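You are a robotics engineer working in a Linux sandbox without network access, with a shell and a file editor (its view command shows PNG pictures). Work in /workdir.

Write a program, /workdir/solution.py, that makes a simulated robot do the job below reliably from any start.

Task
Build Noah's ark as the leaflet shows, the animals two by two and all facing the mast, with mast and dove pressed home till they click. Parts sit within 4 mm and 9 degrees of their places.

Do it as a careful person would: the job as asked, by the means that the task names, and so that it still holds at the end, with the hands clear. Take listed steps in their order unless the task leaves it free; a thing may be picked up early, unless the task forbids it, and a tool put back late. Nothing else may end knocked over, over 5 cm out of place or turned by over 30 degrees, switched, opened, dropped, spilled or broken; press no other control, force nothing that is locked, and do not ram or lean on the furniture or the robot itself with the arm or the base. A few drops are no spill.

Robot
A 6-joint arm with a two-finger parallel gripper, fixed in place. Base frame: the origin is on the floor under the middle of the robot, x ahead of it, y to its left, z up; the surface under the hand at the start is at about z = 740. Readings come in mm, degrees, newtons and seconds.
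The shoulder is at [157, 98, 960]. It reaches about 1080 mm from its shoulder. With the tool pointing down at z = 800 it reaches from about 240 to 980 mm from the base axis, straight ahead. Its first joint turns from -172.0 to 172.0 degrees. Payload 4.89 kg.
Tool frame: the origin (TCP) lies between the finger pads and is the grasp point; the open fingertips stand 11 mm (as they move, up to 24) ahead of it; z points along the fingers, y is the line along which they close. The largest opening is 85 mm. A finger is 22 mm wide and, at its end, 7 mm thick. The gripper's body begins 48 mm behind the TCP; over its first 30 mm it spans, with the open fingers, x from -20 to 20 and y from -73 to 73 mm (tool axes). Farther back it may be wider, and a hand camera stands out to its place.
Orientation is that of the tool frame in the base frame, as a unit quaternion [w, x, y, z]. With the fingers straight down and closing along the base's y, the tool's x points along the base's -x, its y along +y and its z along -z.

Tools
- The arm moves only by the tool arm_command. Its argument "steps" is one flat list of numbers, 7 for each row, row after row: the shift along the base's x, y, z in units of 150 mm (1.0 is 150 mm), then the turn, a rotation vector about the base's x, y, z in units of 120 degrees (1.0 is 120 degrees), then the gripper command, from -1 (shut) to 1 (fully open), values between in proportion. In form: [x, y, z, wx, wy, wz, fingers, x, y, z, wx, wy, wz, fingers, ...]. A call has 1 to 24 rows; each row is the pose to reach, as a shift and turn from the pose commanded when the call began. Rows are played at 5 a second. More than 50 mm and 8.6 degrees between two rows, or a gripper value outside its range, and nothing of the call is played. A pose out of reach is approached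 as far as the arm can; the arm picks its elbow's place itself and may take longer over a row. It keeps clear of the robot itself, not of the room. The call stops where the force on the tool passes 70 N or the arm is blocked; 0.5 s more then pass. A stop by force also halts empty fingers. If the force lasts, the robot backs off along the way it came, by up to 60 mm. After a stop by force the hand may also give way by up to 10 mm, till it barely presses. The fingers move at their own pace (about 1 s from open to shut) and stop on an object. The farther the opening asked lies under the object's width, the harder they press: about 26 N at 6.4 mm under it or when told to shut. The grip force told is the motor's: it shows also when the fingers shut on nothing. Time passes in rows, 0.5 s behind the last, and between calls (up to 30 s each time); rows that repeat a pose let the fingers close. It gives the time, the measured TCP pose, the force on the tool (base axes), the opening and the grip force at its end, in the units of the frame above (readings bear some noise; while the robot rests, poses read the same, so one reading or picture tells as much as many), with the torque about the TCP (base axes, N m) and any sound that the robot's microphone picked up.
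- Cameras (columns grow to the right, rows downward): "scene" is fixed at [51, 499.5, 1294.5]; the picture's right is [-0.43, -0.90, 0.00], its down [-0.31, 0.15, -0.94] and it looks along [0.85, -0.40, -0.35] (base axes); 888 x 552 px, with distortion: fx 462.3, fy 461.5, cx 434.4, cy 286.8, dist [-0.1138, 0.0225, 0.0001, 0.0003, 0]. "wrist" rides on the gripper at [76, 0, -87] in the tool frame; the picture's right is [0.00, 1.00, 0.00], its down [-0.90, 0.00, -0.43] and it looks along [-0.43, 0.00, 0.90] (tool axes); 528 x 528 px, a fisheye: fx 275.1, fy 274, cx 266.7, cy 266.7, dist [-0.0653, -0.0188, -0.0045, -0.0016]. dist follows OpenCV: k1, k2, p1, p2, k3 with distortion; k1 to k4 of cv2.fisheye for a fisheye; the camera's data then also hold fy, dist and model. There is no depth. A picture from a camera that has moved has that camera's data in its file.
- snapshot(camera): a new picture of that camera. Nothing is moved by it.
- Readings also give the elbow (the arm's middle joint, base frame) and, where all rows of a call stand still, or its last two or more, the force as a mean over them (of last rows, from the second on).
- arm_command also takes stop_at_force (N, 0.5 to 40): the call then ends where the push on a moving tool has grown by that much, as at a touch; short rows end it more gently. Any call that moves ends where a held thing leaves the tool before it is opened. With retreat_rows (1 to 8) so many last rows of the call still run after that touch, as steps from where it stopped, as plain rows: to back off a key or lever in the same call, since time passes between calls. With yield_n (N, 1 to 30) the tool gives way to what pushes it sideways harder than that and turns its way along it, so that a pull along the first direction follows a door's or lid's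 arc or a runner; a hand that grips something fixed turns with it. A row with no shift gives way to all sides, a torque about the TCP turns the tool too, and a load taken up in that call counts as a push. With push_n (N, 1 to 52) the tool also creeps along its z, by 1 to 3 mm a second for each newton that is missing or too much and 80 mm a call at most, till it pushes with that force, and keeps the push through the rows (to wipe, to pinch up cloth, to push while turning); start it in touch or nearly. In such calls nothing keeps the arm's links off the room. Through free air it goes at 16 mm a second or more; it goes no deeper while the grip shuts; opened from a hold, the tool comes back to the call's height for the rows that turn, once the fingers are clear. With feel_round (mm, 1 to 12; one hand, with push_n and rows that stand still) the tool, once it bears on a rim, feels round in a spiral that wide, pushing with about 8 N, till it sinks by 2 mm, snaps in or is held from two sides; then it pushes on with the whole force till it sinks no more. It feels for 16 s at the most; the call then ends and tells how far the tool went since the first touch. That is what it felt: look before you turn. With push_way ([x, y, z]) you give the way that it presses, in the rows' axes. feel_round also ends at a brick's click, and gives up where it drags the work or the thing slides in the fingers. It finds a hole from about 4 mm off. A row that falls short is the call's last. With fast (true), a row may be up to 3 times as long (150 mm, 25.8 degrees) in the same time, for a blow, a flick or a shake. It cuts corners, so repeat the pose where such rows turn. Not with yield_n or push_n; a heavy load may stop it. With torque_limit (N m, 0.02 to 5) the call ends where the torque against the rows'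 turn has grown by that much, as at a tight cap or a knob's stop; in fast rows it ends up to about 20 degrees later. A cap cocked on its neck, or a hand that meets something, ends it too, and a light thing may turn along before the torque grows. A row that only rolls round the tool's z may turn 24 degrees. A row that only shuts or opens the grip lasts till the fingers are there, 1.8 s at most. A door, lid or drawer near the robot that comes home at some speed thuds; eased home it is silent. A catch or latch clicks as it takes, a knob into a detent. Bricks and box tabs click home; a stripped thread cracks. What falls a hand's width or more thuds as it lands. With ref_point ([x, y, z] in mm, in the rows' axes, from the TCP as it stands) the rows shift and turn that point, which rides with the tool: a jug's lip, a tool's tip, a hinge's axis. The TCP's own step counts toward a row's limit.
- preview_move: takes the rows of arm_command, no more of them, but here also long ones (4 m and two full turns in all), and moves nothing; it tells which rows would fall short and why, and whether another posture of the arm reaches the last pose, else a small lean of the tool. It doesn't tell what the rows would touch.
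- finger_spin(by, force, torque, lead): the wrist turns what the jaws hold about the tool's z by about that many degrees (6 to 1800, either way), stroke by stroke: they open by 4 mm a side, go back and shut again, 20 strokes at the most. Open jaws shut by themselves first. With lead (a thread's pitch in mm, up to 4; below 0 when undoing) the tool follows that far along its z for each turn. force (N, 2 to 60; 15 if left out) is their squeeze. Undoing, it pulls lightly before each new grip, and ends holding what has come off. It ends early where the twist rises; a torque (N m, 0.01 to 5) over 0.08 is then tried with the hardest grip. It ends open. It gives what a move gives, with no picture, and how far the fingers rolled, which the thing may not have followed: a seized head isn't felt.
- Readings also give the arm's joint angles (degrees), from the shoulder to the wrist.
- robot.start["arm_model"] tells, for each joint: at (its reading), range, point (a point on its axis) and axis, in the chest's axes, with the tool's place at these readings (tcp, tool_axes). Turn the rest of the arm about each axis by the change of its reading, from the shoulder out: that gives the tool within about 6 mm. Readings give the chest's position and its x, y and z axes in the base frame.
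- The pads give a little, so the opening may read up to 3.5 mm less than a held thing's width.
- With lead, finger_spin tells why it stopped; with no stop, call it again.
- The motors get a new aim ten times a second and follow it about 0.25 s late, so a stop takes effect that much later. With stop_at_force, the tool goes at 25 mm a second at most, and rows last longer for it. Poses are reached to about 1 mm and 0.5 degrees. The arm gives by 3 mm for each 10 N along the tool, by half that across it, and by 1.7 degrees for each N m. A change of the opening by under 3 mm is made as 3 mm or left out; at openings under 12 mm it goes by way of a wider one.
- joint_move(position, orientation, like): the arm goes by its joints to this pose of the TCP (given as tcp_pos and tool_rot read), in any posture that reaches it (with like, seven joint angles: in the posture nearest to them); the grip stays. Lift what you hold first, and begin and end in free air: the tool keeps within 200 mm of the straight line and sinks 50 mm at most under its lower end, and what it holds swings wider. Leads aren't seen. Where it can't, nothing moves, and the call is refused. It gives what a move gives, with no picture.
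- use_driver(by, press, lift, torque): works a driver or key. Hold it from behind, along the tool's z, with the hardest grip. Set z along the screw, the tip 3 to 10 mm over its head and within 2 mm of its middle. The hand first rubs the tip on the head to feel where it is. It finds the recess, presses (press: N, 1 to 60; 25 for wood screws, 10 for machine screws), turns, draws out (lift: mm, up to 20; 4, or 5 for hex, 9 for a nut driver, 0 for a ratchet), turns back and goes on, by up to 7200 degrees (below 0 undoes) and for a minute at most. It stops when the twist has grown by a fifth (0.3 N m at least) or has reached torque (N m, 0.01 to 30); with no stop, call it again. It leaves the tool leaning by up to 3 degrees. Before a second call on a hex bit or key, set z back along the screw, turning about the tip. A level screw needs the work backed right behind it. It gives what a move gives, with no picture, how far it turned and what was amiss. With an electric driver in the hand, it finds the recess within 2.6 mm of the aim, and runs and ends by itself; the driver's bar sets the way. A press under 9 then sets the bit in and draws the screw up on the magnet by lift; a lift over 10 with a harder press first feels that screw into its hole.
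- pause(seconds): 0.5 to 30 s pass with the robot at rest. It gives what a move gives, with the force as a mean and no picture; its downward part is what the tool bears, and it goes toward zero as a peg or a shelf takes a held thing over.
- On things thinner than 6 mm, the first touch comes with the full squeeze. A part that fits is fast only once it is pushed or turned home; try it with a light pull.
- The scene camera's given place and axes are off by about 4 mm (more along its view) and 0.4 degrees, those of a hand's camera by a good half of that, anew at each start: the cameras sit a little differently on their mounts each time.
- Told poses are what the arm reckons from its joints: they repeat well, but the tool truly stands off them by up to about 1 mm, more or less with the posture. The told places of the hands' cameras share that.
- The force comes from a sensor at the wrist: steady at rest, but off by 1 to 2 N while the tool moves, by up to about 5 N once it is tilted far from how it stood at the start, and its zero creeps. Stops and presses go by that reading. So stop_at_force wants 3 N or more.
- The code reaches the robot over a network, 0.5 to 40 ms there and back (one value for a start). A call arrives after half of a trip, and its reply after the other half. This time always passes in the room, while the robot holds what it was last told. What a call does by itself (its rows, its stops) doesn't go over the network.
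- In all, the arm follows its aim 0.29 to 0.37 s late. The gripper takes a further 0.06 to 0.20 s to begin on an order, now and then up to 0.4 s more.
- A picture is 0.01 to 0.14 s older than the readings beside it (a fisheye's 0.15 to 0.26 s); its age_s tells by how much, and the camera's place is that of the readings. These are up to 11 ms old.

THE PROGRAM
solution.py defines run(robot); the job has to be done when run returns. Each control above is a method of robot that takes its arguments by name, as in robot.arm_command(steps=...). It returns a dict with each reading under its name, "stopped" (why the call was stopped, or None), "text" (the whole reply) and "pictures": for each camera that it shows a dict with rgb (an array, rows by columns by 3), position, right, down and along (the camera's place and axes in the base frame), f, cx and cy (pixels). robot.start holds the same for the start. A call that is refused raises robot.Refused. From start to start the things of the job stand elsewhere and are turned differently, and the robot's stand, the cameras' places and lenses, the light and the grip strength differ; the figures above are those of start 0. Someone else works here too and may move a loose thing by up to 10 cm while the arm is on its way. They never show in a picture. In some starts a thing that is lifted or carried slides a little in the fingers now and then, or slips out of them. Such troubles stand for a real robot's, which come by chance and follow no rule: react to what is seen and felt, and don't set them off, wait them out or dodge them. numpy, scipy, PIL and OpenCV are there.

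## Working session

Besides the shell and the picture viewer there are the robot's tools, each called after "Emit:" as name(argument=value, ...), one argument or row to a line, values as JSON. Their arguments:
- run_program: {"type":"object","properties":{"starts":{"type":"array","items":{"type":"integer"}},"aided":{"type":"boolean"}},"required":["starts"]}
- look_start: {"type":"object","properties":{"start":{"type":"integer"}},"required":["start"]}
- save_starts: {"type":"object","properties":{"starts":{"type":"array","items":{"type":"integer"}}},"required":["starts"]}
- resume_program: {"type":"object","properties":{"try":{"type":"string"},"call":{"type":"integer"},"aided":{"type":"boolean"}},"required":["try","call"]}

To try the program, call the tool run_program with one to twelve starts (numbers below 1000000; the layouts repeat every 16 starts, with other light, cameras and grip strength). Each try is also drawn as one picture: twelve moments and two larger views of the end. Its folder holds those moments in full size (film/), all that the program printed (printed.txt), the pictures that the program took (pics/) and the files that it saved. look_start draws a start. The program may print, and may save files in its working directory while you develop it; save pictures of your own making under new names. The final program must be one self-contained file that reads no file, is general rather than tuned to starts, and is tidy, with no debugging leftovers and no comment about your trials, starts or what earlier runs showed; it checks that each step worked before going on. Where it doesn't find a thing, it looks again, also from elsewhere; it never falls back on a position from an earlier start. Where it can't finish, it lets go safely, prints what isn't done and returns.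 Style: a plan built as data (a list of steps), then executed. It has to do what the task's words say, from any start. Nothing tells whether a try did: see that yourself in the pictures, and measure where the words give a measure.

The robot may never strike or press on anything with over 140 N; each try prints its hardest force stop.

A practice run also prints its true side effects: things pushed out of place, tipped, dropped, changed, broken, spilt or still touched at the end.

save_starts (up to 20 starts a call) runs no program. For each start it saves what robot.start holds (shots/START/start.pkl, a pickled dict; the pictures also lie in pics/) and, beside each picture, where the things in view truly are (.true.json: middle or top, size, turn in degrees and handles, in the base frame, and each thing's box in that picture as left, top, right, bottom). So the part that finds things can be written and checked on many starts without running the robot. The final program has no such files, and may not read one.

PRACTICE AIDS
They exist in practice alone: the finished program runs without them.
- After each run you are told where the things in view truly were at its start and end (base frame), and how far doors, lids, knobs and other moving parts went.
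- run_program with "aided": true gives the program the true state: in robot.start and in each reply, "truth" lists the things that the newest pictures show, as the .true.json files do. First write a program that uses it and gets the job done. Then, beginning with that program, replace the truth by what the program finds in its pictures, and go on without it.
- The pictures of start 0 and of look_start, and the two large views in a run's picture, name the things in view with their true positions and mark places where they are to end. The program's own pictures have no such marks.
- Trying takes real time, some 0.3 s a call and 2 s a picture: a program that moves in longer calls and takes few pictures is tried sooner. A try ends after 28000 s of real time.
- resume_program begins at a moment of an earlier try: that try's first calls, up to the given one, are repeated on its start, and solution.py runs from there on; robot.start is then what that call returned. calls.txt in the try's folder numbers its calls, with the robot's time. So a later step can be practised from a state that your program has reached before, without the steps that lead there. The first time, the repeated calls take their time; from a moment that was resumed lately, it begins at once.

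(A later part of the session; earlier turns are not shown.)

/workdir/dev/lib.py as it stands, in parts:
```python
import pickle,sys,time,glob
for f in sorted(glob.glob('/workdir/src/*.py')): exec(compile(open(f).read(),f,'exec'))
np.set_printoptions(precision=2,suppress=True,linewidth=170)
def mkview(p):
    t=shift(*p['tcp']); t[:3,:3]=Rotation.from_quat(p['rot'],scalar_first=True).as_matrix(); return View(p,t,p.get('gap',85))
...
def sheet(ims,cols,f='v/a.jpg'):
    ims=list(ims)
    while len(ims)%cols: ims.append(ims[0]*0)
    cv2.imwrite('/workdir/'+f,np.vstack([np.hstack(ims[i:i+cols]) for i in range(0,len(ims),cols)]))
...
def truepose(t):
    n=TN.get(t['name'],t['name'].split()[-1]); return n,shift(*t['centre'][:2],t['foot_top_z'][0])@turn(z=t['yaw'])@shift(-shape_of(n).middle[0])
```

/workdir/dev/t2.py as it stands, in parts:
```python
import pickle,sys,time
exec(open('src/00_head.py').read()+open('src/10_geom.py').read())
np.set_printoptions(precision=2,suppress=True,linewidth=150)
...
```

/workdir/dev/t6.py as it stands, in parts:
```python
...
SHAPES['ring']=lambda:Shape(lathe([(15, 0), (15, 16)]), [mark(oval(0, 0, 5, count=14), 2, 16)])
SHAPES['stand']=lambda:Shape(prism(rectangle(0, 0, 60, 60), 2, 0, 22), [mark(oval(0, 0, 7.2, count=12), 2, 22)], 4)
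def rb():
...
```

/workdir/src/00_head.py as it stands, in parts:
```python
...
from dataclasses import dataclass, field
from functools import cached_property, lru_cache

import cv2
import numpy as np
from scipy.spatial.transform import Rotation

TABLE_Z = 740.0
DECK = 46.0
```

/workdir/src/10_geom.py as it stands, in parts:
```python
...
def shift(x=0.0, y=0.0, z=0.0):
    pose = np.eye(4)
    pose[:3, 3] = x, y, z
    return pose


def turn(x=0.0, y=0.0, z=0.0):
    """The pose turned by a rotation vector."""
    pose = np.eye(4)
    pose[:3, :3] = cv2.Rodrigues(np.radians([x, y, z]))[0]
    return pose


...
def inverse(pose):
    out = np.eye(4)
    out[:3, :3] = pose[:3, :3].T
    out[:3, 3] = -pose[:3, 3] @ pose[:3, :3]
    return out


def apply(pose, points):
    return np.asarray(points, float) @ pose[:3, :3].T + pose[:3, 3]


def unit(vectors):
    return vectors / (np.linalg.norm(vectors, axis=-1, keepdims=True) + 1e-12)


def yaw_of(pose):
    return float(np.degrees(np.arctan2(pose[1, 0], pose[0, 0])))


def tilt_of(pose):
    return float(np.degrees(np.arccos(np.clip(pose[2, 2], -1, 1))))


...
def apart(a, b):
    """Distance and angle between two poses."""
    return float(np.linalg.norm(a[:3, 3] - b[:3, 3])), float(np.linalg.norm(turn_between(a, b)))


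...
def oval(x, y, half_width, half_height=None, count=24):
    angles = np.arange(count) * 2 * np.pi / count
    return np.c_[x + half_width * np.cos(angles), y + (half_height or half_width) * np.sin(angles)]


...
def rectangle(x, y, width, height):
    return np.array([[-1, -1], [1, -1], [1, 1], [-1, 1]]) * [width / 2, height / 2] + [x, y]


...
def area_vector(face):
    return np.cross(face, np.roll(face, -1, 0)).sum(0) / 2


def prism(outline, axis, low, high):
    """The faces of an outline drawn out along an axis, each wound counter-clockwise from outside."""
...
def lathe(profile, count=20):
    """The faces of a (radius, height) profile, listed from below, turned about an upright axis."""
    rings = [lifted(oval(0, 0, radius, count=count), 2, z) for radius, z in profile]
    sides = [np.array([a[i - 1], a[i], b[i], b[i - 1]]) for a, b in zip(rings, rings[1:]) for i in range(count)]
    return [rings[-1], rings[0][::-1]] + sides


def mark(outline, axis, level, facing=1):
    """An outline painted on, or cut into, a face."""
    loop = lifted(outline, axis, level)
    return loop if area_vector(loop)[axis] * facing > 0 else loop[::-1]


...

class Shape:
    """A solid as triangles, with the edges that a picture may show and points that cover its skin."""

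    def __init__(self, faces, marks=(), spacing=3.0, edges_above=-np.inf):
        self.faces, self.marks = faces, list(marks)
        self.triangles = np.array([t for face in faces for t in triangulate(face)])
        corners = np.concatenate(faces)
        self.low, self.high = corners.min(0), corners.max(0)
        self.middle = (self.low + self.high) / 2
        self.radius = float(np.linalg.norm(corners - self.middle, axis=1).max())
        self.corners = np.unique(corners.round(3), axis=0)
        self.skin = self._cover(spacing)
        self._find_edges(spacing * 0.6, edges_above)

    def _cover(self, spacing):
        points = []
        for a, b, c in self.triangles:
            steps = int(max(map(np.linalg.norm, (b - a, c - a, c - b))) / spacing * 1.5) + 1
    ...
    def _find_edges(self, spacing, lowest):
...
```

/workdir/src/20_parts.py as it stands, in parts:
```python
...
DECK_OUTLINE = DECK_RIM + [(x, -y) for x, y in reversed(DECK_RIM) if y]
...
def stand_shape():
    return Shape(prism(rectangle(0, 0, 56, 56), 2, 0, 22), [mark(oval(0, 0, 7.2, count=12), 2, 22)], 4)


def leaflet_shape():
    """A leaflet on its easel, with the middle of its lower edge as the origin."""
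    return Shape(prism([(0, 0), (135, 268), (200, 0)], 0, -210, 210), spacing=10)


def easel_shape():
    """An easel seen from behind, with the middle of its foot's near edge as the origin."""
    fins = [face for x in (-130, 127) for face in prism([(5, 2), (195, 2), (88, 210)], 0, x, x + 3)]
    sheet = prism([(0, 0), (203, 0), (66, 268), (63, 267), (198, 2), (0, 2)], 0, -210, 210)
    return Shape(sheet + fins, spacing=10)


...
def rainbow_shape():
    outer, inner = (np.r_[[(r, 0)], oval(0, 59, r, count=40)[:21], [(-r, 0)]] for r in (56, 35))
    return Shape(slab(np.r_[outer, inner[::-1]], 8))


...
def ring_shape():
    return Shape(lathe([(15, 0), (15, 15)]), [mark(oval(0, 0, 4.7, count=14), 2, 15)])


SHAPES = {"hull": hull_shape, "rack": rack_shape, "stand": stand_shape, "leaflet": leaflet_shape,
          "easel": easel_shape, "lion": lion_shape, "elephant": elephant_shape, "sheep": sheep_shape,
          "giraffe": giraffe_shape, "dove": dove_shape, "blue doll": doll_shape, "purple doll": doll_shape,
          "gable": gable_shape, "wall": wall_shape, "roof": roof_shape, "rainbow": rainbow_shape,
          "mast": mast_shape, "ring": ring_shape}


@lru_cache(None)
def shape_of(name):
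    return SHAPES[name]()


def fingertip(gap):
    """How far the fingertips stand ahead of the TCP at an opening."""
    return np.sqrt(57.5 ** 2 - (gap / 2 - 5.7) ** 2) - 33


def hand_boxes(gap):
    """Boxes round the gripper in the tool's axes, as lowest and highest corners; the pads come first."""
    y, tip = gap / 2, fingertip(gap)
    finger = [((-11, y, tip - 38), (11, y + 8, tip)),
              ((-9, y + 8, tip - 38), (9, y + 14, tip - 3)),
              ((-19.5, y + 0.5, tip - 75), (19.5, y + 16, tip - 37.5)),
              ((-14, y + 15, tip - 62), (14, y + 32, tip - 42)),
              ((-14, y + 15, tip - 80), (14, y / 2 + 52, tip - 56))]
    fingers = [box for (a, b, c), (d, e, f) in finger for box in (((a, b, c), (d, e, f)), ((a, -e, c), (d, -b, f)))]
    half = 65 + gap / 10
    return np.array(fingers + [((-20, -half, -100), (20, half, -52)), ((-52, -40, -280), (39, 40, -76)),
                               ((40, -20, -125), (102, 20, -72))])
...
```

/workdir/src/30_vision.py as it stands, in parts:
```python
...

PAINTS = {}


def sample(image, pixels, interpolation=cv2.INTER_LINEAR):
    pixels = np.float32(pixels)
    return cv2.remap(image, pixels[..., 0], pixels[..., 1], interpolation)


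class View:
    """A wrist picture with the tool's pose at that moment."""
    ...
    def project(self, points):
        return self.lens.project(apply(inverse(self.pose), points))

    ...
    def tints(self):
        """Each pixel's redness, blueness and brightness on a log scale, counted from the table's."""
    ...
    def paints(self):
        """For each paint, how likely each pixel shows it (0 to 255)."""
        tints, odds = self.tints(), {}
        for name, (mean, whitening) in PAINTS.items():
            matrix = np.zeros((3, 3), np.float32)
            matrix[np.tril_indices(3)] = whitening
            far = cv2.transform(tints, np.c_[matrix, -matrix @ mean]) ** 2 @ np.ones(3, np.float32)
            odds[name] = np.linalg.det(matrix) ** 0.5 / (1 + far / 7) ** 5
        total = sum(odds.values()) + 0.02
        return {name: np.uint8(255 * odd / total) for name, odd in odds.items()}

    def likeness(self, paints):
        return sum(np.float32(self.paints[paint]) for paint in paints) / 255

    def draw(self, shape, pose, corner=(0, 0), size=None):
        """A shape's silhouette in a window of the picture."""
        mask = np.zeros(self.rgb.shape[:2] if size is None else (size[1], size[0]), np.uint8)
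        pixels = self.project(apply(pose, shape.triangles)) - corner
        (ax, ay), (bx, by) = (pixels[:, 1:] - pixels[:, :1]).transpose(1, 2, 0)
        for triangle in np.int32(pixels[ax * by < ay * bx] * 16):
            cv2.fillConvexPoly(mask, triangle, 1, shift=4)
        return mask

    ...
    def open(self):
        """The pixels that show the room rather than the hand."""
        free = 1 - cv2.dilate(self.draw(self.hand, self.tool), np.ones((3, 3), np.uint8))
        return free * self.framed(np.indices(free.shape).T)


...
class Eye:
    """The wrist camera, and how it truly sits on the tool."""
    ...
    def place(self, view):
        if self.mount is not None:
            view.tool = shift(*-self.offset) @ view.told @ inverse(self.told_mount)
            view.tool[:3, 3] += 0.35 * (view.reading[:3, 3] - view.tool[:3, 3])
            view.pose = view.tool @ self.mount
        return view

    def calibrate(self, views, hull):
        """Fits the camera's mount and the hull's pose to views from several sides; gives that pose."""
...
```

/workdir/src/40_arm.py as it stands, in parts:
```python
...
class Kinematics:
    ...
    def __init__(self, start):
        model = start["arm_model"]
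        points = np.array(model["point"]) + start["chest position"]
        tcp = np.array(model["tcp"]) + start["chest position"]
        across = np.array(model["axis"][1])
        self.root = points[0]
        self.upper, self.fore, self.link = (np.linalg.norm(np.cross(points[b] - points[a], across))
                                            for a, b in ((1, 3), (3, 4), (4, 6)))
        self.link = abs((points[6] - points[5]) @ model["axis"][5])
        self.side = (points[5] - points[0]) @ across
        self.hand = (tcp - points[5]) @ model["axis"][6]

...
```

View /workdir/v/a.jpg

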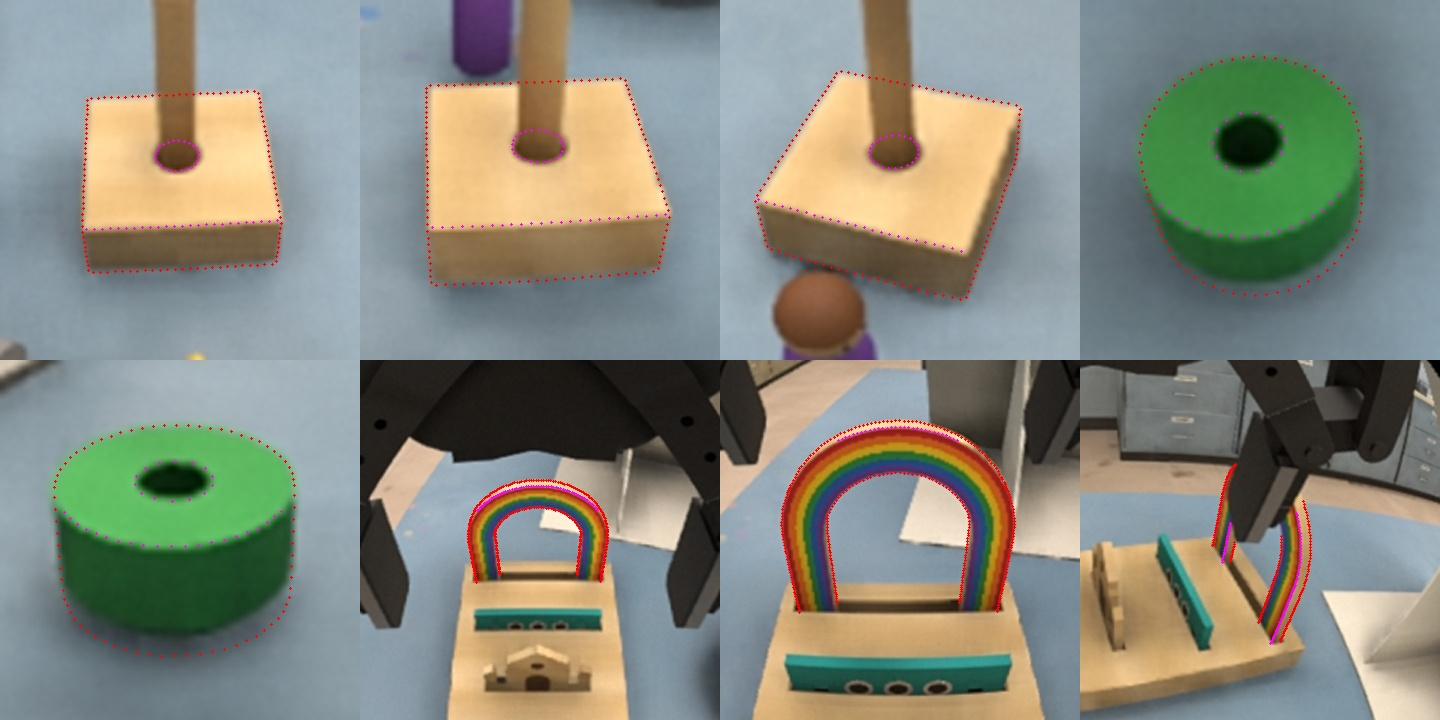

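```bash
cd /workdir && python - <<'E'
import re
def sub(f,a,b):
    s=open(f).read(); assert a in s,(f,a); open(f,'w').write(s.replace(a,b))
f='src/20_parts.py'
sub(f,'rectangle(0, 0, 56, 56)','rectangle(0, 0, 60, 60)')
sub(f,'oval(0, 59, r, count=40)','oval(0, 68, r, count=40)')
sub(f,'Shape(lathe([(15, 0), (15, 15)]), [mark(oval(0, 0, 4.7, count=14), 2, 15)])','Shape(lathe([(7, 0), (15, 3.5), (15, 16)]), [mark(oval(0, 0, 4.8, count=14), 2, 16)], edges_above=3)')
f='src/10_geom.py'
sub(f,'''        self._find_edges(spacing * 0.6, edges_above)
''','''        self._find_edges(spacing * 0.6, edges_above)
        rims = [subdivided(face) for face in faces]
        self.rims, self.rim_starts = np.concatenate(rims), np.cumsum([0] + [len(rim) for rim in rims])
        self.normals = np.array([area_vector(face) for face in faces])
''')
sub(f,'''class Shape:''','''def subdivided(loop, longest=20.0):
    return np.concatenate([np.linspace(a, b, int(np.linalg.norm(b - a) / longest) + 1, endpoint=False)
                           for a, b in zip(loop, np.roll(loop, -1, 0))])


class Shape:''')
f='src/30_vision.py'
sub(f,'''        pixels = self.project(apply(pose, shape.triangles)) - corner
        (ax, ay), (bx, by) = (pixels[:, 1:] - pixels[:, :1]).transpose(1, 2, 0)
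        for triangle in np.int32(pixels[ax * by < ay * bx] * 16):
            cv2.fillConvexPoly(mask, triangle, 1, shift=4)
''','''        pixels = np.int32((self.project(apply(pose, shape.rims)) - corner) * 16)
        sight = apply(inverse(pose), self.pose[:3, 3]) - shape.rims[shape.rim_starts[:-1]]
        for face in np.flatnonzero((sight * shape.normals).sum(1) > 0):
            cv2.fillPoly(mask, [pixels[shape.rim_starts[face]:shape.rim_starts[face + 1]]], 1, shift=4)
''')
sub('src/40_arm.py','''        self.upper, self.fore, self.link = (np.linalg.norm(np.cross(points[b] - points[a], across))
                                            for a, b in ((1, 3), (3, 4), (4, 6)))
''','''        self.upper, self.fore = (np.linalg.norm(np.cross(points[b] - points[a], across)) for a, b in ((1, 3), (3, 4)))
''')
E
cat >> dev/lib.py <<'E'
def sub(f,a,b):
    f='/workdir/src/'+f; s=open(f).read(); assert s.count(a)==1,(f,a,s.count(a)); open(f,'w').write(s.replace(a,b))
E
cat > dev/ed.py <<'E'
import glob
def sub(a,b):
    hits=[f for f in glob.glob('/workdir/src/*.py') if a in open(f).read()]
    assert len(hits)==1,(hits,a); s=open(hits[0]).read(); assert s.count(a)==1,(a,s.count(a)); open(hits[0],'w').write(s.replace(a,b))
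E
cat > dev/learn.py <<'E'
exec(open('dev/lib.py').read())
import collections; COATS=collections.defaultdict(tuple)
S=collections.defaultdict(list); rng=np.random.default_rng(0)
NM={'hull':'wood','gable':'wood','wall':'teal','roof':'red','lion':'orange','giraffe':'yellow','elephant':'grey','sheep':'white','blue doll':'blue','purple doll':'purple','ring':'green'}
body=Shape(lathe([(10.25,0),(10.25,29.5)])); head=Shape(lathe([(9.5,36),(9.5,54)])); deck=Shape(prism(DECK_OUTLINE,2,38,46))
patch=Shape(prism(rectangle(-20,-175,440,190),2,-1,0),spacing=40); floor=Shape(prism(rectangle(0,-400,700,100),2,-1,0),spacing=40)
def add(n,T,m,k=400):
    x=T[m>0]
    if len(x): S[n].append(x[rng.permutation(len(x))[:k]])
er=lambda m,k=3:cv2.erode(m,np.ones((k,k),np.uint8)); di=lambda m,k=5:cv2.dilate(m,np.ones((k,k),np.uint8))
for s in (1,4,6,9,13,15):
    P=pickle.load(open(f'runs/005_start{s}/pics.pkl','rb')); V={k:mkview(p) for k,p in P.items()}
    T=[truepose(t) for t in {(t['name'],tuple(t['centre'])):t for p in P.values() for t in p['truth']}.values()]
    e=Eye(); H=e.calibrate([v for k,v in V.items() if 'cal' in k],dict(T)['hull']); print(s,e.last,len(T))
    for k,v in V.items():
        e.place(v); t=v.tints(); M=[v.draw(shape_of(n),p) for n,p in T]; cnt=sum(di(m,3) for m in M); op=er(np.uint8(v.open),7)
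        for (n,p),m in zip(T,M):
            if n=='hull': add('brown',t,er(m&(1-v.draw(deck,p)),5)&op&(cnt==1)); m=v.draw(deck,p)
            if 'doll' in n: m=v.draw(body,p)&(1-v.draw(head,p))
            if n in('wall','gable'): m=m&v.draw(shape_of(n),p@shift(z=18))
            add(NM[n],t,er(m,5 if n!='wall' else 3)&op&(cnt==1))
        add('table',t,v.draw(patch,H)&op&(di(cnt,5)==0),600); add('floor',t,v.draw(floor,H)&op&(cnt==0))
        add('shade',t,op&(di(cnt,5)==0)&(di(cnt,15)>0)&(t[...,2]<-.15))
        add('black',t,er(v.draw(v.hand,v.tool),21))
        add('green',t,er(np.uint8((t[...,0]<-.3)&(t[...,1]<-.35)),5)&op,100)
        add('mint',t,er(np.uint8((abs(t[...,0])<.05)&(t[...,1]<-.17)&(t[...,1]>-.35)),15)&op,200)
S={n:np.concatenate(x) for n,x in S.items()}; pickle.dump(S,open('dev/tints.pkl','wb'))
im=np.full((700,1400,3),255,np.uint8)
for n,x in S.items():
    print(n,len(x),np.percentile(x,[10,50,90],axis=0).T.ravel())
E
python dev/learn.py
```

```text
1 [ 1.49  1.25 -1.3   0.12 -0.    0.31  0.98 -0.22 -0.21 -0.09 -0.08  0.36  0.45  0.62] 16
4 [ 0.14  0.99  2.44 -0.17 -0.08  0.09  0.2   0.08 -0.11  0.04  0.02  0.    0.33  0.63] 16
6 [-0.09  0.43 -3.11  0.08  0.03  0.25  0.78  0.02 -0.01 -0.04 -0.04 -0.02  0.39  0.77] 16
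9 [ 0.62  2.64 -5.88  0.18  0.05  0.02 -0.17  0.89  0.02 -0.03 -0.01  0.26  0.36  0.73] 16
13 [ 1.69  1.11 -1.19  0.12 -0.13 -0.12  0.17 -0.09 -0.17  0.    0.01 -0.16  0.31  1.02] 16
15 [ 0.3   0.21  1.01  0.02 -0.02 -0.15  0.17  0.71 -0.06 -0.03 -0.11 -0.14  0.37  0.85] 16
brown 100 [ 0.19  0.24  0.34 -0.16 -0.12 -0.07 -1.59 -1.31 -1.01]
wood 62101 [ 0.14  0.26  0.34 -0.48 -0.38 -0.27 -0.56  0.11  0.26]
white 35175 [ 0.08  0.14  0.16 -0.14 -0.11 -0.06 -0.41  0.11  0.39]
orange 38104 [ 0.53  0.71  0.79 -0.83 -0.67 -0.5  -0.89 -0.49 -0.06]
grey 37529 [ 0.09  0.13  0.15 -0.1  -0.09 -0.06 -0.82 -0.4   0.08]
yellow 35557 [ 0.22  0.3   0.34 -1.45 -1.21 -0.88 -0.67 -0.34  0.05]
blue 3468 [-0.45 -0.4  -0.31  0.42  0.46  0.49 -1.   -0.81 -0.6 ]
table 61200 [-0.02 -0.    0.02 -0.01 -0.    0.01 -0.19 -0.01  0.1 ]
floor 28000 [ 0.15  0.23  0.26 -0.24 -0.21 -0.12 -0.78 -0.05  0.11]
shade 40636 [-0.02  0.01  0.1  -0.05 -0.    0.01 -0.88 -0.3  -0.17]
black 40800 [ 0.06  0.17  0.22 -0.2  -0.14 -0.03 -2.73 -1.54 -0.84]
green 3664 [-0.67 -0.55 -0.49 -0.74 -0.65 -0.6  -0.82 -0.3  -0.19]
mint 5420 [-0.01 -0.    0.01 -0.3  -0.29 -0.28  0.01  0.05  0.11]
teal 28190 [-0.74 -0.55 -0.03 -0.28 -0.2  -0.13 -0.92 -0.6  -0.1 ]
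purple 4493 [ 0.41  0.5   0.54  0.53  0.61  0.64 -0.98 -0.78 -0.59]
red 16162 [ 0.97  1.18  1.34 -0.09 -0.07 -0.04 -0.72 -0.34 -0.26]
```

```bash
cd /workdir && python - <<'E'
exec(open('dev/ed.py').read())
sub('''PAINTS = {}
''','''# A paint is a mean and a spread of redness, blueness and brightness, as View.tints gives them.
PAINTS = {"table": ((0, 0, -0.1), (0.03, 0.025, 0.35)),
          "pale": ((0.13, -0.1, -0.1), (0.03, 0.028, 0.45)),
          "wood": ((0.28, -0.39, -0.1), (0.06, 0.07, 0.45)),
          "floor": ((0.235, -0.21, -0.05), (0.03, 0.025, 0.3)),
          "orange": ((0.69, -0.68, -0.45), (0.1, 0.12, 0.35)),
          "yellow": ((0.3, -1.15, -0.3), (0.06, 0.22, 0.3)),
          "blue": ((-0.37, 0.42, -0.75), (0.09, 0.1, 0.3)),
          "purple": ((0.46, 0.54, -0.75), (0.1, 0.12, 0.3)),
          "red": ((1.15, -0.07, -0.45), (0.18, 0.06, 0.3)),
          "teal": ((-0.58, -0.18, -0.5), (0.15, 0.05, 0.35)),
          "green": ((-0.55, -0.63, -0.45), (0.1, 0.09, 0.3)),
          "mint": ((0, -0.29, 0), (0.025, 0.025, 0.2)),
          "black": ((0.18, -0.14, -1.7), (0.08, 0.08, 0.35))}
COATS = {"hull": ("wood",), "rack": ("wood",), "stand": ("wood",), "gable": ("wood",), "mast": ("wood",),
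         "board": ("pale",), "elephant": ("pale",), "sheep": ("pale",), "dove": ("pale",), "lion": ("orange",),
         "giraffe": ("yellow",), "blue doll": ("blue",), "purple doll": ("purple",), "wall": ("teal",),
         "roof": ("red",), "ring": ("green",), "rainbow": ("red", "orange", "yellow", "green", "blue", "purple")}
''')
sub('''        for name, (mean, whitening) in PAINTS.items():
            matrix = np.zeros((3, 3), np.float32)
            matrix[np.tril_indices(3)] = whitening
            far = cv2.transform(tints, np.c_[matrix, -matrix @ mean]) ** 2 @ np.ones(3, np.float32)
            odds[name] = np.linalg.det(matrix) ** 0.5 / (1 + far / 7) ** 5
''','''        for name, (mean, spread) in PAINTS.items():
            far = (tints - np.float32(mean)) ** 2 @ np.float32(spread) ** -2
            odds[name] = float(np.prod(spread)) ** -0.5 / (1 + far / 7) ** 5
''')
E
cat >> dev/lib.py <<'E'
COL=dict(table=(200,160,120),pale=(255,255,255),wood=(90,160,210),floor=(150,150,200),orange=(0,100,255),yellow=(0,255,255),blue=(255,0,0),purple=(200,0,150),red=(0,0,255),teal=(160,160,0),green=(0,160,0),mint=(150,255,150),black=(40,40,40))
def paintim(v): return np.uint8(sum(v.paints[n][...,None]/255.*np.array(c) for n,c in COL.items() if n in v.paints))[::-1,::-1]
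E
cat > dev/t7.py <<'E'
exec(open('dev/lib.py').read())
ims=[]
for s,k in ((1,'survey_2'),(4,'survey_3'),(6,'cal_2'),(9,'sweep_1'),(13,'survey_7'),(15,'survey_0')):
    P=pickle.load(open(f'runs/005_start{s}/pics.pkl','rb')); v=mkview(P[k]); t=time.time(); v.paints; print(time.time()-t); ims.append(paintim(v))
sheet(ims,3)
E
python dev/t7.py
```

```text
0.09491872787475586
0.08334732055664062
0.065643310546875
0.06731629371643066
0.056841373443603516
0.059504032135009766
```

View /workdir/v/a.jpg

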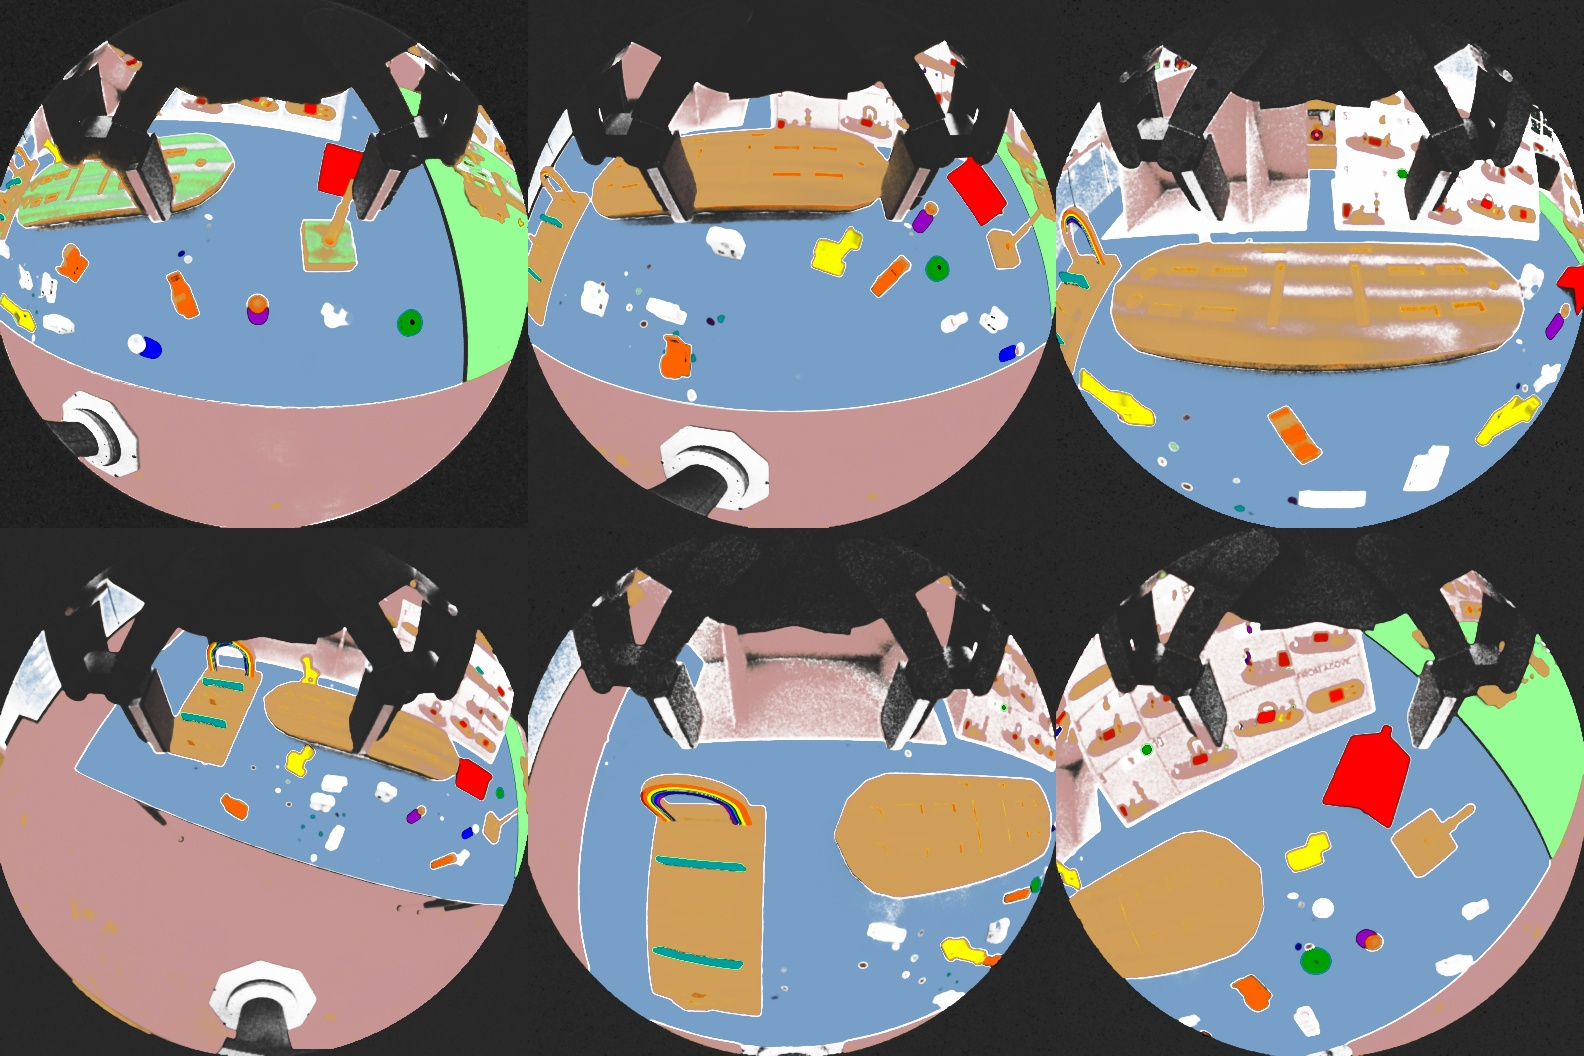

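```bash
cd /workdir && python - <<'E'
exec(open('dev/ed.py').read())
sub('''          "mint": ((0, -0.29, 0), (0.025, 0.025, 0.2)),
''','')
sub('''          "floor": (''','''          "lit wood": ((0.1, -0.28, 0.2), (0.06, 0.055, 0.12)),
          "floor": (''')
sub('''COATS = {"hull": ("wood",), "rack": ("wood",), "stand": ("wood",), "gable": ("wood",), "mast": ("wood",),
         "board": ("pale",), "elephant": ("pale",), "sheep": ("pale",), "dove": ("pale",), "lion": ("orange",),
         "giraffe": ("yellow",), "blue doll": ("blue",), "purple doll": ("purple",), "wall": ("teal",),
         "roof": ("red",), "ring": ("green",), "rainbow": ("red", "orange", "yellow", "green", "blue", "purple")}
''','''WOOD = ("wood", "lit wood")
COATS = {"hull": WOOD, "rack": WOOD, "stand": WOOD, "gable": WOOD, "mast": WOOD, "board": ("pale", "floor"),
         "elephant": ("pale",), "sheep": ("pale",), "dove": ("pale",), "lion": ("orange",), "giraffe": ("yellow",),
         "blue doll": ("blue",), "purple doll": ("purple",), "wall": ("teal",), "roof": ("red",), "ring": ("green",),
         "rainbow": ("red", "orange", "yellow", "green", "blue", "purple")}
''')
sub('''def leaflet_shape():
    """A leaflet on its easel, with the middle of its lower edge as the origin."""
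    return Shape(prism([(0, 0), (135, 268), (200, 0)], 0, -210, 210), spacing=10)


def easel_shape():
    """An easel seen from behind, with the middle of its foot's near edge as the origin."""
    fins = [face for x in (-130, 127) for face in prism([(5, 2), (195, 2), (88, 210)], 0, x, x + 3)]
    sheet = prism([(0, 0), (203, 0), (66, 268), (63, 267), (198, 2), (0, 2)], 0, -210, 210)
    return Shape(sheet + fins, spacing=10)
''','''def board_shape():
    """The room that a leaflet's easel may take up behind the middle of its near edge."""
    return Shape(prism([(0, 0), (5, 2), (70, 170), (65, 270), (135, 270), (200, 0)], 0, -210, 210), spacing=9)
''')
sub('''"stand": stand_shape, "leaflet": leaflet_shape,
          "easel": easel_shape, "lion": lion_shape, "elephant": elephant_shape, "sheep": sheep_shape,
          "giraffe": giraffe_shape, "dove": dove_shape, "blue doll": doll_shape, "purple doll": doll_shape,
          "gable": gable_shape, "wall": wall_shape, "roof": roof_shape, "rainbow": rainbow_shape,
          "mast": mast_shape, "ring": ring_shape}
''','''"stand": stand_shape, "board": board_shape, "lion": lion_shape,
          "elephant": elephant_shape, "sheep": sheep_shape, "giraffe": giraffe_shape, "dove": dove_shape,
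          "blue doll": doll_shape, "purple doll": doll_shape, "gable": gable_shape, "wall": wall_shape,
          "roof": roof_shape, "rainbow": rainbow_shape, "mast": mast_shape, "ring": ring_shape}
ROUND = ("blue doll", "purple doll", "mast", "ring")
REVERSIBLE = ("gable", "wall", "roof", "rainbow")
''')
sub('''from scipy.spatial.transform import Rotation''','''from scipy.spatial import ConvexHull
from scipy.spatial.transform import Rotation''')
sub('''def fingertip(gap):''','''@lru_cache(None)
def fallen_poses(name):
    """The ways other than upright in which a part can lie, with its middle over the origin; the steadiest first."""
    shape = shape_of(name)
    centre, planes = shape.skin.mean(0), ConvexHull(shape.corners).equations
    heights = -(planes[:, :3] @ centre + planes[:, 3])
    downs = [np.array([0, 0, -1.0])]
    for height, down in sorted(zip(heights, planes[:, :3]), key=lambda pair: pair[0]):
        steady = (planes[:, :3] @ down * height <= heights + 1e-6).all()
        alike = [abs(down[2] - old[2]) if name in ROUND else np.linalg.norm(down - old) for old in downs]
        if steady and min(alike) > 0.35:
            downs.append(down)
    poses = []
    for down in downs[1:7]:
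        pose = np.eye(4)
        pose[:3, :3] = Rotation.align_vectors([0, 0, -1], down)[0].as_matrix()
        poses.append(shift(*-apply(pose, shape.middle)[:2], -apply(pose, shape.corners)[:, 2].min()) @ pose)
    return poses


def fingertip(gap):''')
E
cat > src/35_scene.py <<'E'
# ---------------------------------------------------------------- what stands where

@dataclass(eq=False)
class Thing:
    name: str
    pose: np.ndarray
    holder: "Thing" = None

    @property
    def shape(self):
        return shape_of(self.name)

    @property
    def middle(self):
        return apply(self.pose, self.shape.middle)


class Scene:
    """The things on the table as the pictures have shown them."""

    CELL = 5.0
    CORNER = np.array([-100.0, -1100.0])
    GRID = np.indices((300, 460)).T * CELL + CORNER
    SLIDING = (9, 9, 0.5, 0.1, 0.1, 9)

    def __init__(self):
        self.things, self.table, self.level = [], None, TABLE_Z

    def named(self, name):
        return [thing for thing in self.things if thing.name == name]

    def solids(self, *without):
        return [(thing.shape, thing.pose) for thing in self.things if thing not in without and thing.name != "board"]

    def move(self, thing, pose):
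        """Moves a thing together with all that it holds."""
        change, thing.pose = pose @ inverse(thing.pose), pose
        for other in self.things:
            if other.holder is thing:
                self.move(other, change @ other.pose)

    def mosaic(self, views, images, height):
        """The mean of the images as seen on a level plane, from above."""
        points = np.dstack([self.GRID, np.full(self.GRID.shape[:2], self.level + height)])
        total, weight = 0, 0.02
        for view, image in zip(views, images):
            pixels = view.project(points)
            share = sample(view.open, pixels) * (250 / np.linalg.norm(points - view.pose[:3, 3], axis=2)) ** 2
            total, weight = total + sample(image, pixels) * share, weight + share
        return np.float32(total / weight)

    def cells(self, points):
        """The cells under the convex hull of some points."""
        mask = np.zeros(self.GRID.shape[:2], np.uint8)
        outline = cv2.convexHull(np.int32((points[:, :2] - self.CORNER) / self.CELL * 16))
        return cv2.fillConvexPoly(mask, outline, 1, shift=4)

    def find_table(self, views):
        bare = np.uint8(self.mosaic(views, [view.likeness(["table"]) for view in views], 0) > 0.6)
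        count, labels = cv2.connectedComponents(cv2.morphologyEx(bare, cv2.MORPH_OPEN, np.ones((3, 3))))
        if count > 1:
            top = self.GRID[labels == np.bincount(labels.ravel())[1:].argmax() + 1]
            outline = cv2.boxPoints(cv2.minAreaRect(np.float32(top)))
            self.table = Shape(prism(outline, 2, self.level - 20, self.level), spacing=60)

    def find_flat(self, name, views, yaws):
        """The pose at which a broad thing's level top best stands out from the table, or None."""
        shape = shape_of(name)
        height = 0 if name == "board" else shape.high[2]
        outline = rectangle(0, 15, 420, 30) if name == "board" else shape.corners[:, :2]
        seen = self.mosaic(views, [view.likeness(COATS[name]) - view.likeness(["table"]) for view in views], height)
        seen *= self.cells(self.table.corners)
        for thing in self.things:
            seen *= 1 - self.cells(apply(thing.pose, thing.shape.corners))
        best, found, half = 0.4, None, int(np.linalg.norm(outline, axis=1).max() / self.CELL) + 6
        for yaw in yaws:
            inside = np.zeros((2 * half + 1,) * 2, np.float32)
            corners = (outline @ turn(z=yaw)[:2, :2].T) / self.CELL + half
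            cv2.fillConvexPoly(inside, cv2.convexHull(np.int32(corners * 16)), 1, shift=4)
            border = cv2.dilate(inside, np.ones((7, 7))) - inside
            if name == "board":
                border *= (np.indices(inside.shape).T - half) @ turn(z=yaw)[:2, 1] < 5
            score = cv2.filter2D(seen, -1, inside / inside.sum() - border / border.sum()) / 2
            _, top, _, (column, row) = cv2.minMaxLoc(score)
            if top > best:
                best, found = top, shift(*self.GRID[row, column], self.level) @ turn(z=yaw)
        log("flat", name, best)
        return found

    def evidence(self, view, coat):
        """Per pixel: 1 where a coat shows that no known thing explains, -1 where the ground shows."""
        like = cv2.morphologyEx(view.likeness(coat), cv2.MORPH_OPEN, np.ones((3, 3)))
        if set(coat) & {"pale", "wood"}:
            like *= view.draw(self.table, np.eye(4))
        for thing in self.things:
            if set(COATS[thing.name]) & set(coat) or thing.name in ROUND:
                like *= 1 - cv2.dilate(view.draw(thing.shape, thing.pose), np.ones((3, 3)))
        return like - view.ground(coat)

    def peaks(self, views, images, heights, where):
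        """Points among the given cells at which most views show the evidence."""
        seen = np.array([cv2.GaussianBlur(self.mosaic(views, images, height), (0, 0), 0.7) for height in heights])
        seen = (seen + 0.3) * where
        while seen.max() > 0.2:
            layer, row, column = np.unravel_index(seen.argmax(), seen.shape)
            yield np.r_[self.GRID[row, column], self.level + heights[layer]]
            seen[:, np.linalg.norm(self.GRID - self.GRID[row, column], axis=2) < 32] = 0

    @staticmethod
    def best_views(views, point, count=5):
        """The nearest views that show a point, from different sides."""
        pixels = [view.project(point + 12 * np.r_[np.eye(3), -np.eye(3)]) for view in views]
        worth = {view: sample(view.open, at[None]).mean() ** 2 / np.linalg.norm(view.pose[:3, 3] - point)
                 for view, at in zip(views, pixels)}
        chosen = []
        while len(chosen) < count and max(worth.values()) > 1 / 900:
            chosen.append(max(worth, key=worth.get))
            way = unit(chosen[-1].pose[:3, 3] - point)
            worth = {view: value * min(1, 2.5 * np.linalg.norm(unit(view.pose[:3, 3] - point) - way))
                     for view, value in worth.items()}
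        return chosen

    @staticmethod
    def slide(shape, pose, images, span):
        """Slides a pose over the table to where its silhouettes cover the most evidence; gives that sum too."""
        offsets = np.dstack([np.indices((21, 21)).T * span / 10 - span, np.zeros((21, 21))])
        middle, total = apply(pose, shape.middle), 0
        for view, image in images.items():
            scale = view.lens.focal[0] / np.linalg.norm(view.pose[:3, 3] - middle)
            half, room = int(shape.radius * scale * 1.15) + 2, int(span * scale * 1.5) + 2
            centre = view.project(middle)
            mask = view.draw(shape, pose, centre.round() - half, (2 * half + 1,) * 2)
            window = sample(image, np.indices((2 * (half + room) + 1,) * 2).T + centre.round() - half - room)
            covered = cv2.matchTemplate(window, np.float32(mask), cv2.TM_CCORR)
            total = total + sample(covered, view.project(middle + offsets) - centre + room) / scale
        return total.max(), shift(*offsets[np.unravel_index(total.argmax(), total.shape)]) @ pose

    def identify(self, name, point, images, fallen):
        """The best pose of a part near a point, and how well it explains the pictures (0 to 1)."""
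        shape, views, tries = shape_of(name), list(images), []
        for rest in [np.eye(4)] + (fallen_poses(name) if fallen else []):
            upright = abs(rest[2, 2]) > 0.99
            turns = 15 if upright and name in ROUND else 180 if upright and name in REVERSIBLE else 360
            for yaw in range(0, turns, 15):
                pose = shift(*point[:2], self.floor_at(point)) @ turn(z=yaw) @ rest
                tries.append(self.slide(shape, pose, images, max(20.0, shape.radius * 0.7)))
        starts = []
        for _, pose in sorted(tries, key=lambda pair: -pair[0]):
            if len(starts) < (6 if fallen else 3) and all(apart(pose, other)[1] > 40 for other in starts):
                starts.append(self.slide(shape, pose, images, 8.0)[1])
        results = []
        for pose in starts:
            freedom = (5, 5, 2, 5, 5, 12) if tilt_of(pose) > 5 else self.SLIDING
            pose, share = fit(name, pose, views, freedom, self.solids(), (6, 4, 2))
            results.append(((share + self.overlap(shape, pose, images)) / 2, pose))
        return max(results, key=lambda pair: pair[0])

    @staticmethod
    def overlap(shape, pose, images):
        """How well the silhouettes agree with the evidence in and round them (0 to 1)."""
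        right, wrong = 0.0, 1.0
        for view, image in images.items():
            mask = view.draw(shape, pose)
            inside, around = image[(mask & view.open) > 0], image[cv2.dilate(mask, np.ones((17, 17))) > mask]
            right += inside.clip(0).sum()
            wrong += around.clip(0).sum() - inside.clip(None, 0).sum() + 0.15 * (1 - abs(inside)).sum()
        return right / (right + wrong)

    def floor_at(self, point):
        """The height of the table, or of the broad thing on it, under a point."""
        for thing in self.named("hull") + self.named("rack"):
            outline = cv2.convexHull(np.float32(apply(thing.pose, thing.shape.corners)[:, :2]))
            if cv2.pointPolygonTest(outline, tuple(map(float, point[:2])), False) > 0:
                return thing.pose[2, 3] + thing.shape.high[2]
        return self.level

    def find_parts(self, names, views, fallen=False):
        """Adds those of the named parts that the views show standing, or also lying, about."""
        where = self.cells(self.table.corners)
        for thing in self.named("board"):
            where &= 1 - self.cells(apply(thing.pose, thing.shape.corners))
        for coat in sorted({COATS[name] for name in names}, key=lambda coat: (coat == ("pale",), coat)):
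            wanted = [name for name in names if COATS[name] == coat]
            images = {view: self.evidence(view, coat) * view.open for view in views}
            heights = [8, 25, DECK + 8, DECK + 25] if fallen else [min(shape_of(name).middle[2] for name in wanted)]
            found = []
            for point in islice(self.peaks(views, list(images.values()), heights, where), len(wanted) + 3):
                chosen = {view: images[view] for view in self.best_views(views, point)}
                if chosen:
                    found += [(*self.identify(name, point, chosen, fallen), name) for name in set(wanted)]
            added = []
            for quality, pose, name in sorted(found, key=lambda entry: -entry[0]):
                thing = Thing(name, pose)
                alone = all(np.linalg.norm(thing.middle - other.middle) > 22 for other in added)
                log("  ", name, pose[:3, 3], yaw_of(pose), tilt_of(pose), quality, alone and name in wanted)
                if quality > 0.55 and alone and name in wanted:
                    wanted.remove(name)
                    added.append(thing)
            self.things += added

    def find_rack(self, views, slots):
        """Adds the rack with the parts that stand in the given slots."""
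        pose = self.find_flat("rack", views, range(0, 180, 4))
        if pose is None:
            return
        pose, _ = fit("rack", pose, self.best_views(views, pose[:3, 3]), self.SLIDING, reaches=(8, 4, 2))
        images = {view: self.evidence(view, COATS["wall"]) for view in self.best_views(views, pose[:3, 3])}
        pose = max((pose, pose @ turn(z=180)), key=lambda rack: self._rainbow_at(rack, images))
        rack = Thing("rack", pose)
        self.things += [rack] + [Thing(name, pose @ shift(0, y, RACK_FLOOR), rack) for name, y in slots]

    @staticmethod
    def _rainbow_at(rack, views):
        pose = rack @ shift(0, dict(RACK_SLOTS)["rainbow"], RACK_FLOOR)
        return sum((view.draw(shape_of("rainbow"), pose) * view.likeness(COATS["rainbow"])).sum() for view in views)

    def find_stand(self, views):
        pose = self.find_flat("stand", views, range(0, 90, 10))
        if pose is not None:
            pose, _ = fit("stand", pose, self.best_views(views, pose[:3, 3]), self.SLIDING, reaches=(8, 4, 2))
            stand = Thing("stand", pose)
            self.things += [stand, Thing("mast", pose @ shift(z=STAND_FLOOR), stand)]

    def find_boards(self, views, yaw):
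        while (pose := self.find_flat("board", views, yaw + np.arange(-16, 17, 2))) is not None:
            self.things.append(Thing("board", pose))


E
python - <<'E'
exec(open('/workdir/dev/ed.py').read())
sub('''from functools import cached_property, lru_cache
''','''from functools import cached_property, lru_cache
from itertools import islice, product
''')
sub('''    def draw(self, shape, pose, corner''','''    def ground(self, coat):
        """How likely each pixel shows the table or a wooden top rather than a thing of this coat."""
        return self.likeness(("table",) if coat == WOOD else ("table", *WOOD))

    def draw(self, shape, pose, corner''')
sub('''DECK = 46.0

''','''DECK = 46.0


def log(*items):
    print(*(np.round(i, 2).tolist() if isinstance(i, (np.ndarray, float, np.floating)) else i for i in items))

''')
E
cat > dev/t8.py <<'E'
exec(open('dev/lib.py').read())
if len(sys.argv)>2: log=lambda *a:None
ims=[]
for s in map(int,sys.argv[1].split(',')):
    P=pickle.load(open(f'runs/005_start{s}/pics.pkl','rb')); V={k:mkview(p) for k,p in P.items()}
    T=[truepose(t) for t in {(t['name'],tuple(t['centre'])):t for p in P.values() for t in p['truth']}.values()]
    t0=time.time(); sc=Scene(); sw=[v for k,v in V.items() if 'sweep' in k]
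    sc.find_table(sw); H=sc.find_flat('hull',sw,range(-180,0,3)); print(s,'hull',apart(H,dict(T)['hull']),time.time()-t0)
    e=Eye(); H=e.calibrate([v for k,v in V.items() if 'cal' in k],H); sc.things.append(Thing('hull',H))
    vs=[e.place(v) for k,v in V.items()]
    sc.find_table(vs); sc.find_rack(vs,RACK_SLOTS); sc.find_stand(vs); sc.find_boards(vs,yaw_of(H)); t1=time.time()
    sc.find_parts(['roof','ring','blue doll','purple doll','dove']+2*['lion','giraffe','sheep','elephant'],vs); print(len(sc.things),t1-t0,time.time()-t1)
    for th in sc.things:
        c=[p for n,p in T if n==th.name]
        if c:
            p=min(c,key=lambda p:apart(p,th.pose)[0]); print(th.name[:5],np.round(apart(p,th.pose),1),end=' ')
        else: q=inverse(H)@th.pose; print(th.name,q[:2,3].round(),round(yaw_of(q)),end=' ')
    print('\n table',apply(inverse(H),sc.table.corners)[::2,:2].round().tolist())
    pickle.dump(([(t.name,t.pose) for t in sc.things],sc.table.corners),open(f'dev/scene{s}.pkl','wb'))
E
python dev/t8.py 6
```

```text
< truncated: earlier output is in /tmp/bash_jobs.1000/32296788898b/stdout >
 board 0.46
flat board 0.46
flat board 0.46
flat board 0.46
flat board 0.46
flat board 0.46
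flat board 0.46
flat board 0.46
flat board 0.46
flat board 0.46
flat board 0.46
flat board 0.46
flat board 0.46
flat board 0.46
flat board 0.46
flat board 0.46
flat board 0.46
flat board 0.46
flat board 0.46
flat board 0.46
flat board 0.46
flat board 0.46
flat board 0.46
flat board 0.46
flat board 0.46
flat board 0.46
flat board 0.46
flat board 0.46
flat board 0.46
flat board 0.46
flat board 0.46
flat board 0.46
flat board 0.46
flat board 0.46
flat board 0.46
flat board 0.46
flat board 0.46
flat board 0.46
flat board 0.46
flat board 0.46
flat board 0.46
flat board 0.46
flat board 0.46
flat board 0.46
flat board 0.46
flat board 0.46
flat board 0.46
flat board 0.46
flat board 0.46
flat board 0.46
flat board 0.46
flat board 0.46
flat board 0.46
flat board 0.46
flat board 0.46
flat board 0.46
flat board 0.46
flat board 0.46
flat board 0.46
flat board 0.46
flat board 0.46
flat board 0.46
flat board 0.46
flat board 0.46
flat board 0.46
flat board 0.46
flat board 0.46
flat board 0.46
flat board 0.46
flat board 0.46
flat board 0.46
flat board 0.46
flat board 0.46
flat board 0.46
flat board 0.46
flat board 0.46
flat board 0.46
flat board 0.46
flat board 0.46
flat board 0.46
flat board 0.46
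flat board 0.46
flat board 0.46
flat board 0.46
flat board 0.46
flat board 0.46
flat board 0.46
flat board 0.46
flat board 0.46
flat board 0.46
flat board 0.46
flat board 0.46
flat board 0.46
flat board 0.46
flat board 0.46
flat board 0.46
flat board 0.46
flat board 0.46
flat board 0.46
flat board 0.46
flat board 0.46
flat board 0.46
flat board 0.46
flat board 0.46
flat board 0.46
flat board 0.46
flat board 0.46
flat board 0.46
flat board 0.46
flat board 0.46
flat board 0.46
flat board 0.46
flat board 0.46
flat board 0.46
flat board 0.46
flat board 0.46
flat board 0.46
flat board 0.46
flat board 0.46
flat board 0.46
flat board 0.46
flat board 0.46
flat board 0.46
flat board 0.46
flat board 0.46
flat board 0.46
flat board 0.46
flat board 0.46
flat board 0.46
flat board 0.46
flat board 0.46
flat board 0.46
flat board 0.46
flat board 0.46
flat board 0.46
flat board 0.46
flat board 0.46
flat board 0.46
flat board 0.46
flat board 0.46
flat board 0.46
flat board 0.46
flat board 0.46
flat board 0.46
flat board 0.46
flat board 0.46
flat board 0.46
flat board 0.46
flat board 0.46
flat board 0.46
flat board 0.46
flat board 0.46
flat board 0.46
flat board 0.46
flat board 0.46
flat board 0.46
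flat board 0.46
flat board 0.46
flat board 0.46
flat board 0.46
flat board 0.46
flat board 0.46
flat board 0.46
flat board 0.46
flat board 0.46
flat board 0.46
flat board 0.46
flat board 0.46
flat board 0.46
flat board 0.46
flat board 0.46
flat board 0.46
flat board 0.46
flat board 0.46
flat board 0.46
flat board 0.46
flat board 0.46
flat board 0.46
flat board 0.46
flat board 0.46
flat board 0.46
flat board 0.46
flat board 0.46
flat board 0.46
flat board 0.46
flat board 0.46
flat board 0.46
flat board 0.46
flat board 0.46
flat board 0.46
flat board 0.46
flat board 0.46
flat board 0.46
flat board 0.46
flat board 0.46
flat board 0.46
flat board 0.46
flat board 0.46
flat board 0.46
flat board 0.46
flat board 0.46
flat board 0.46
flat board 0.46
flat board 0.46
flat board 0.46
flat board 0.46
flat board 0.46
flat board 0.46
flat board 0.46
flat board 0.46
flat board 0.46
flat board 0.46
flat board 0.46
flat board 0.46
flat board 0.46
flat board 0.46
flat board 0.46
flat board 0.46
flat board 0.46
flat board 0.46
flat board 0.46
flat board 0.46
flat board 0.46
flat board 0.46
flat board 0.46
flat board 0.46
flat board 0.46
flat board 0.46
flat board 0.46
flat board 0.46
flat board 0.46
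flat board 0.46
flat board 0.46
flat board 0.46
flat board 0.46
flat board 0.46
flat board 0.46
flat board 0.46
flat board 0.46
flat board 0.46
flat board 0.46
flat board 0.46
flat board 0.46
flat board 0.46
flat board 0.46
flat board 0.46
flat board 0.46
flat board 0.46
flat board 0.46
flat board 0.46
flat
Still running in the background as job /tmp/bash_jobs.1000/32296788898b (pid 1958).
```

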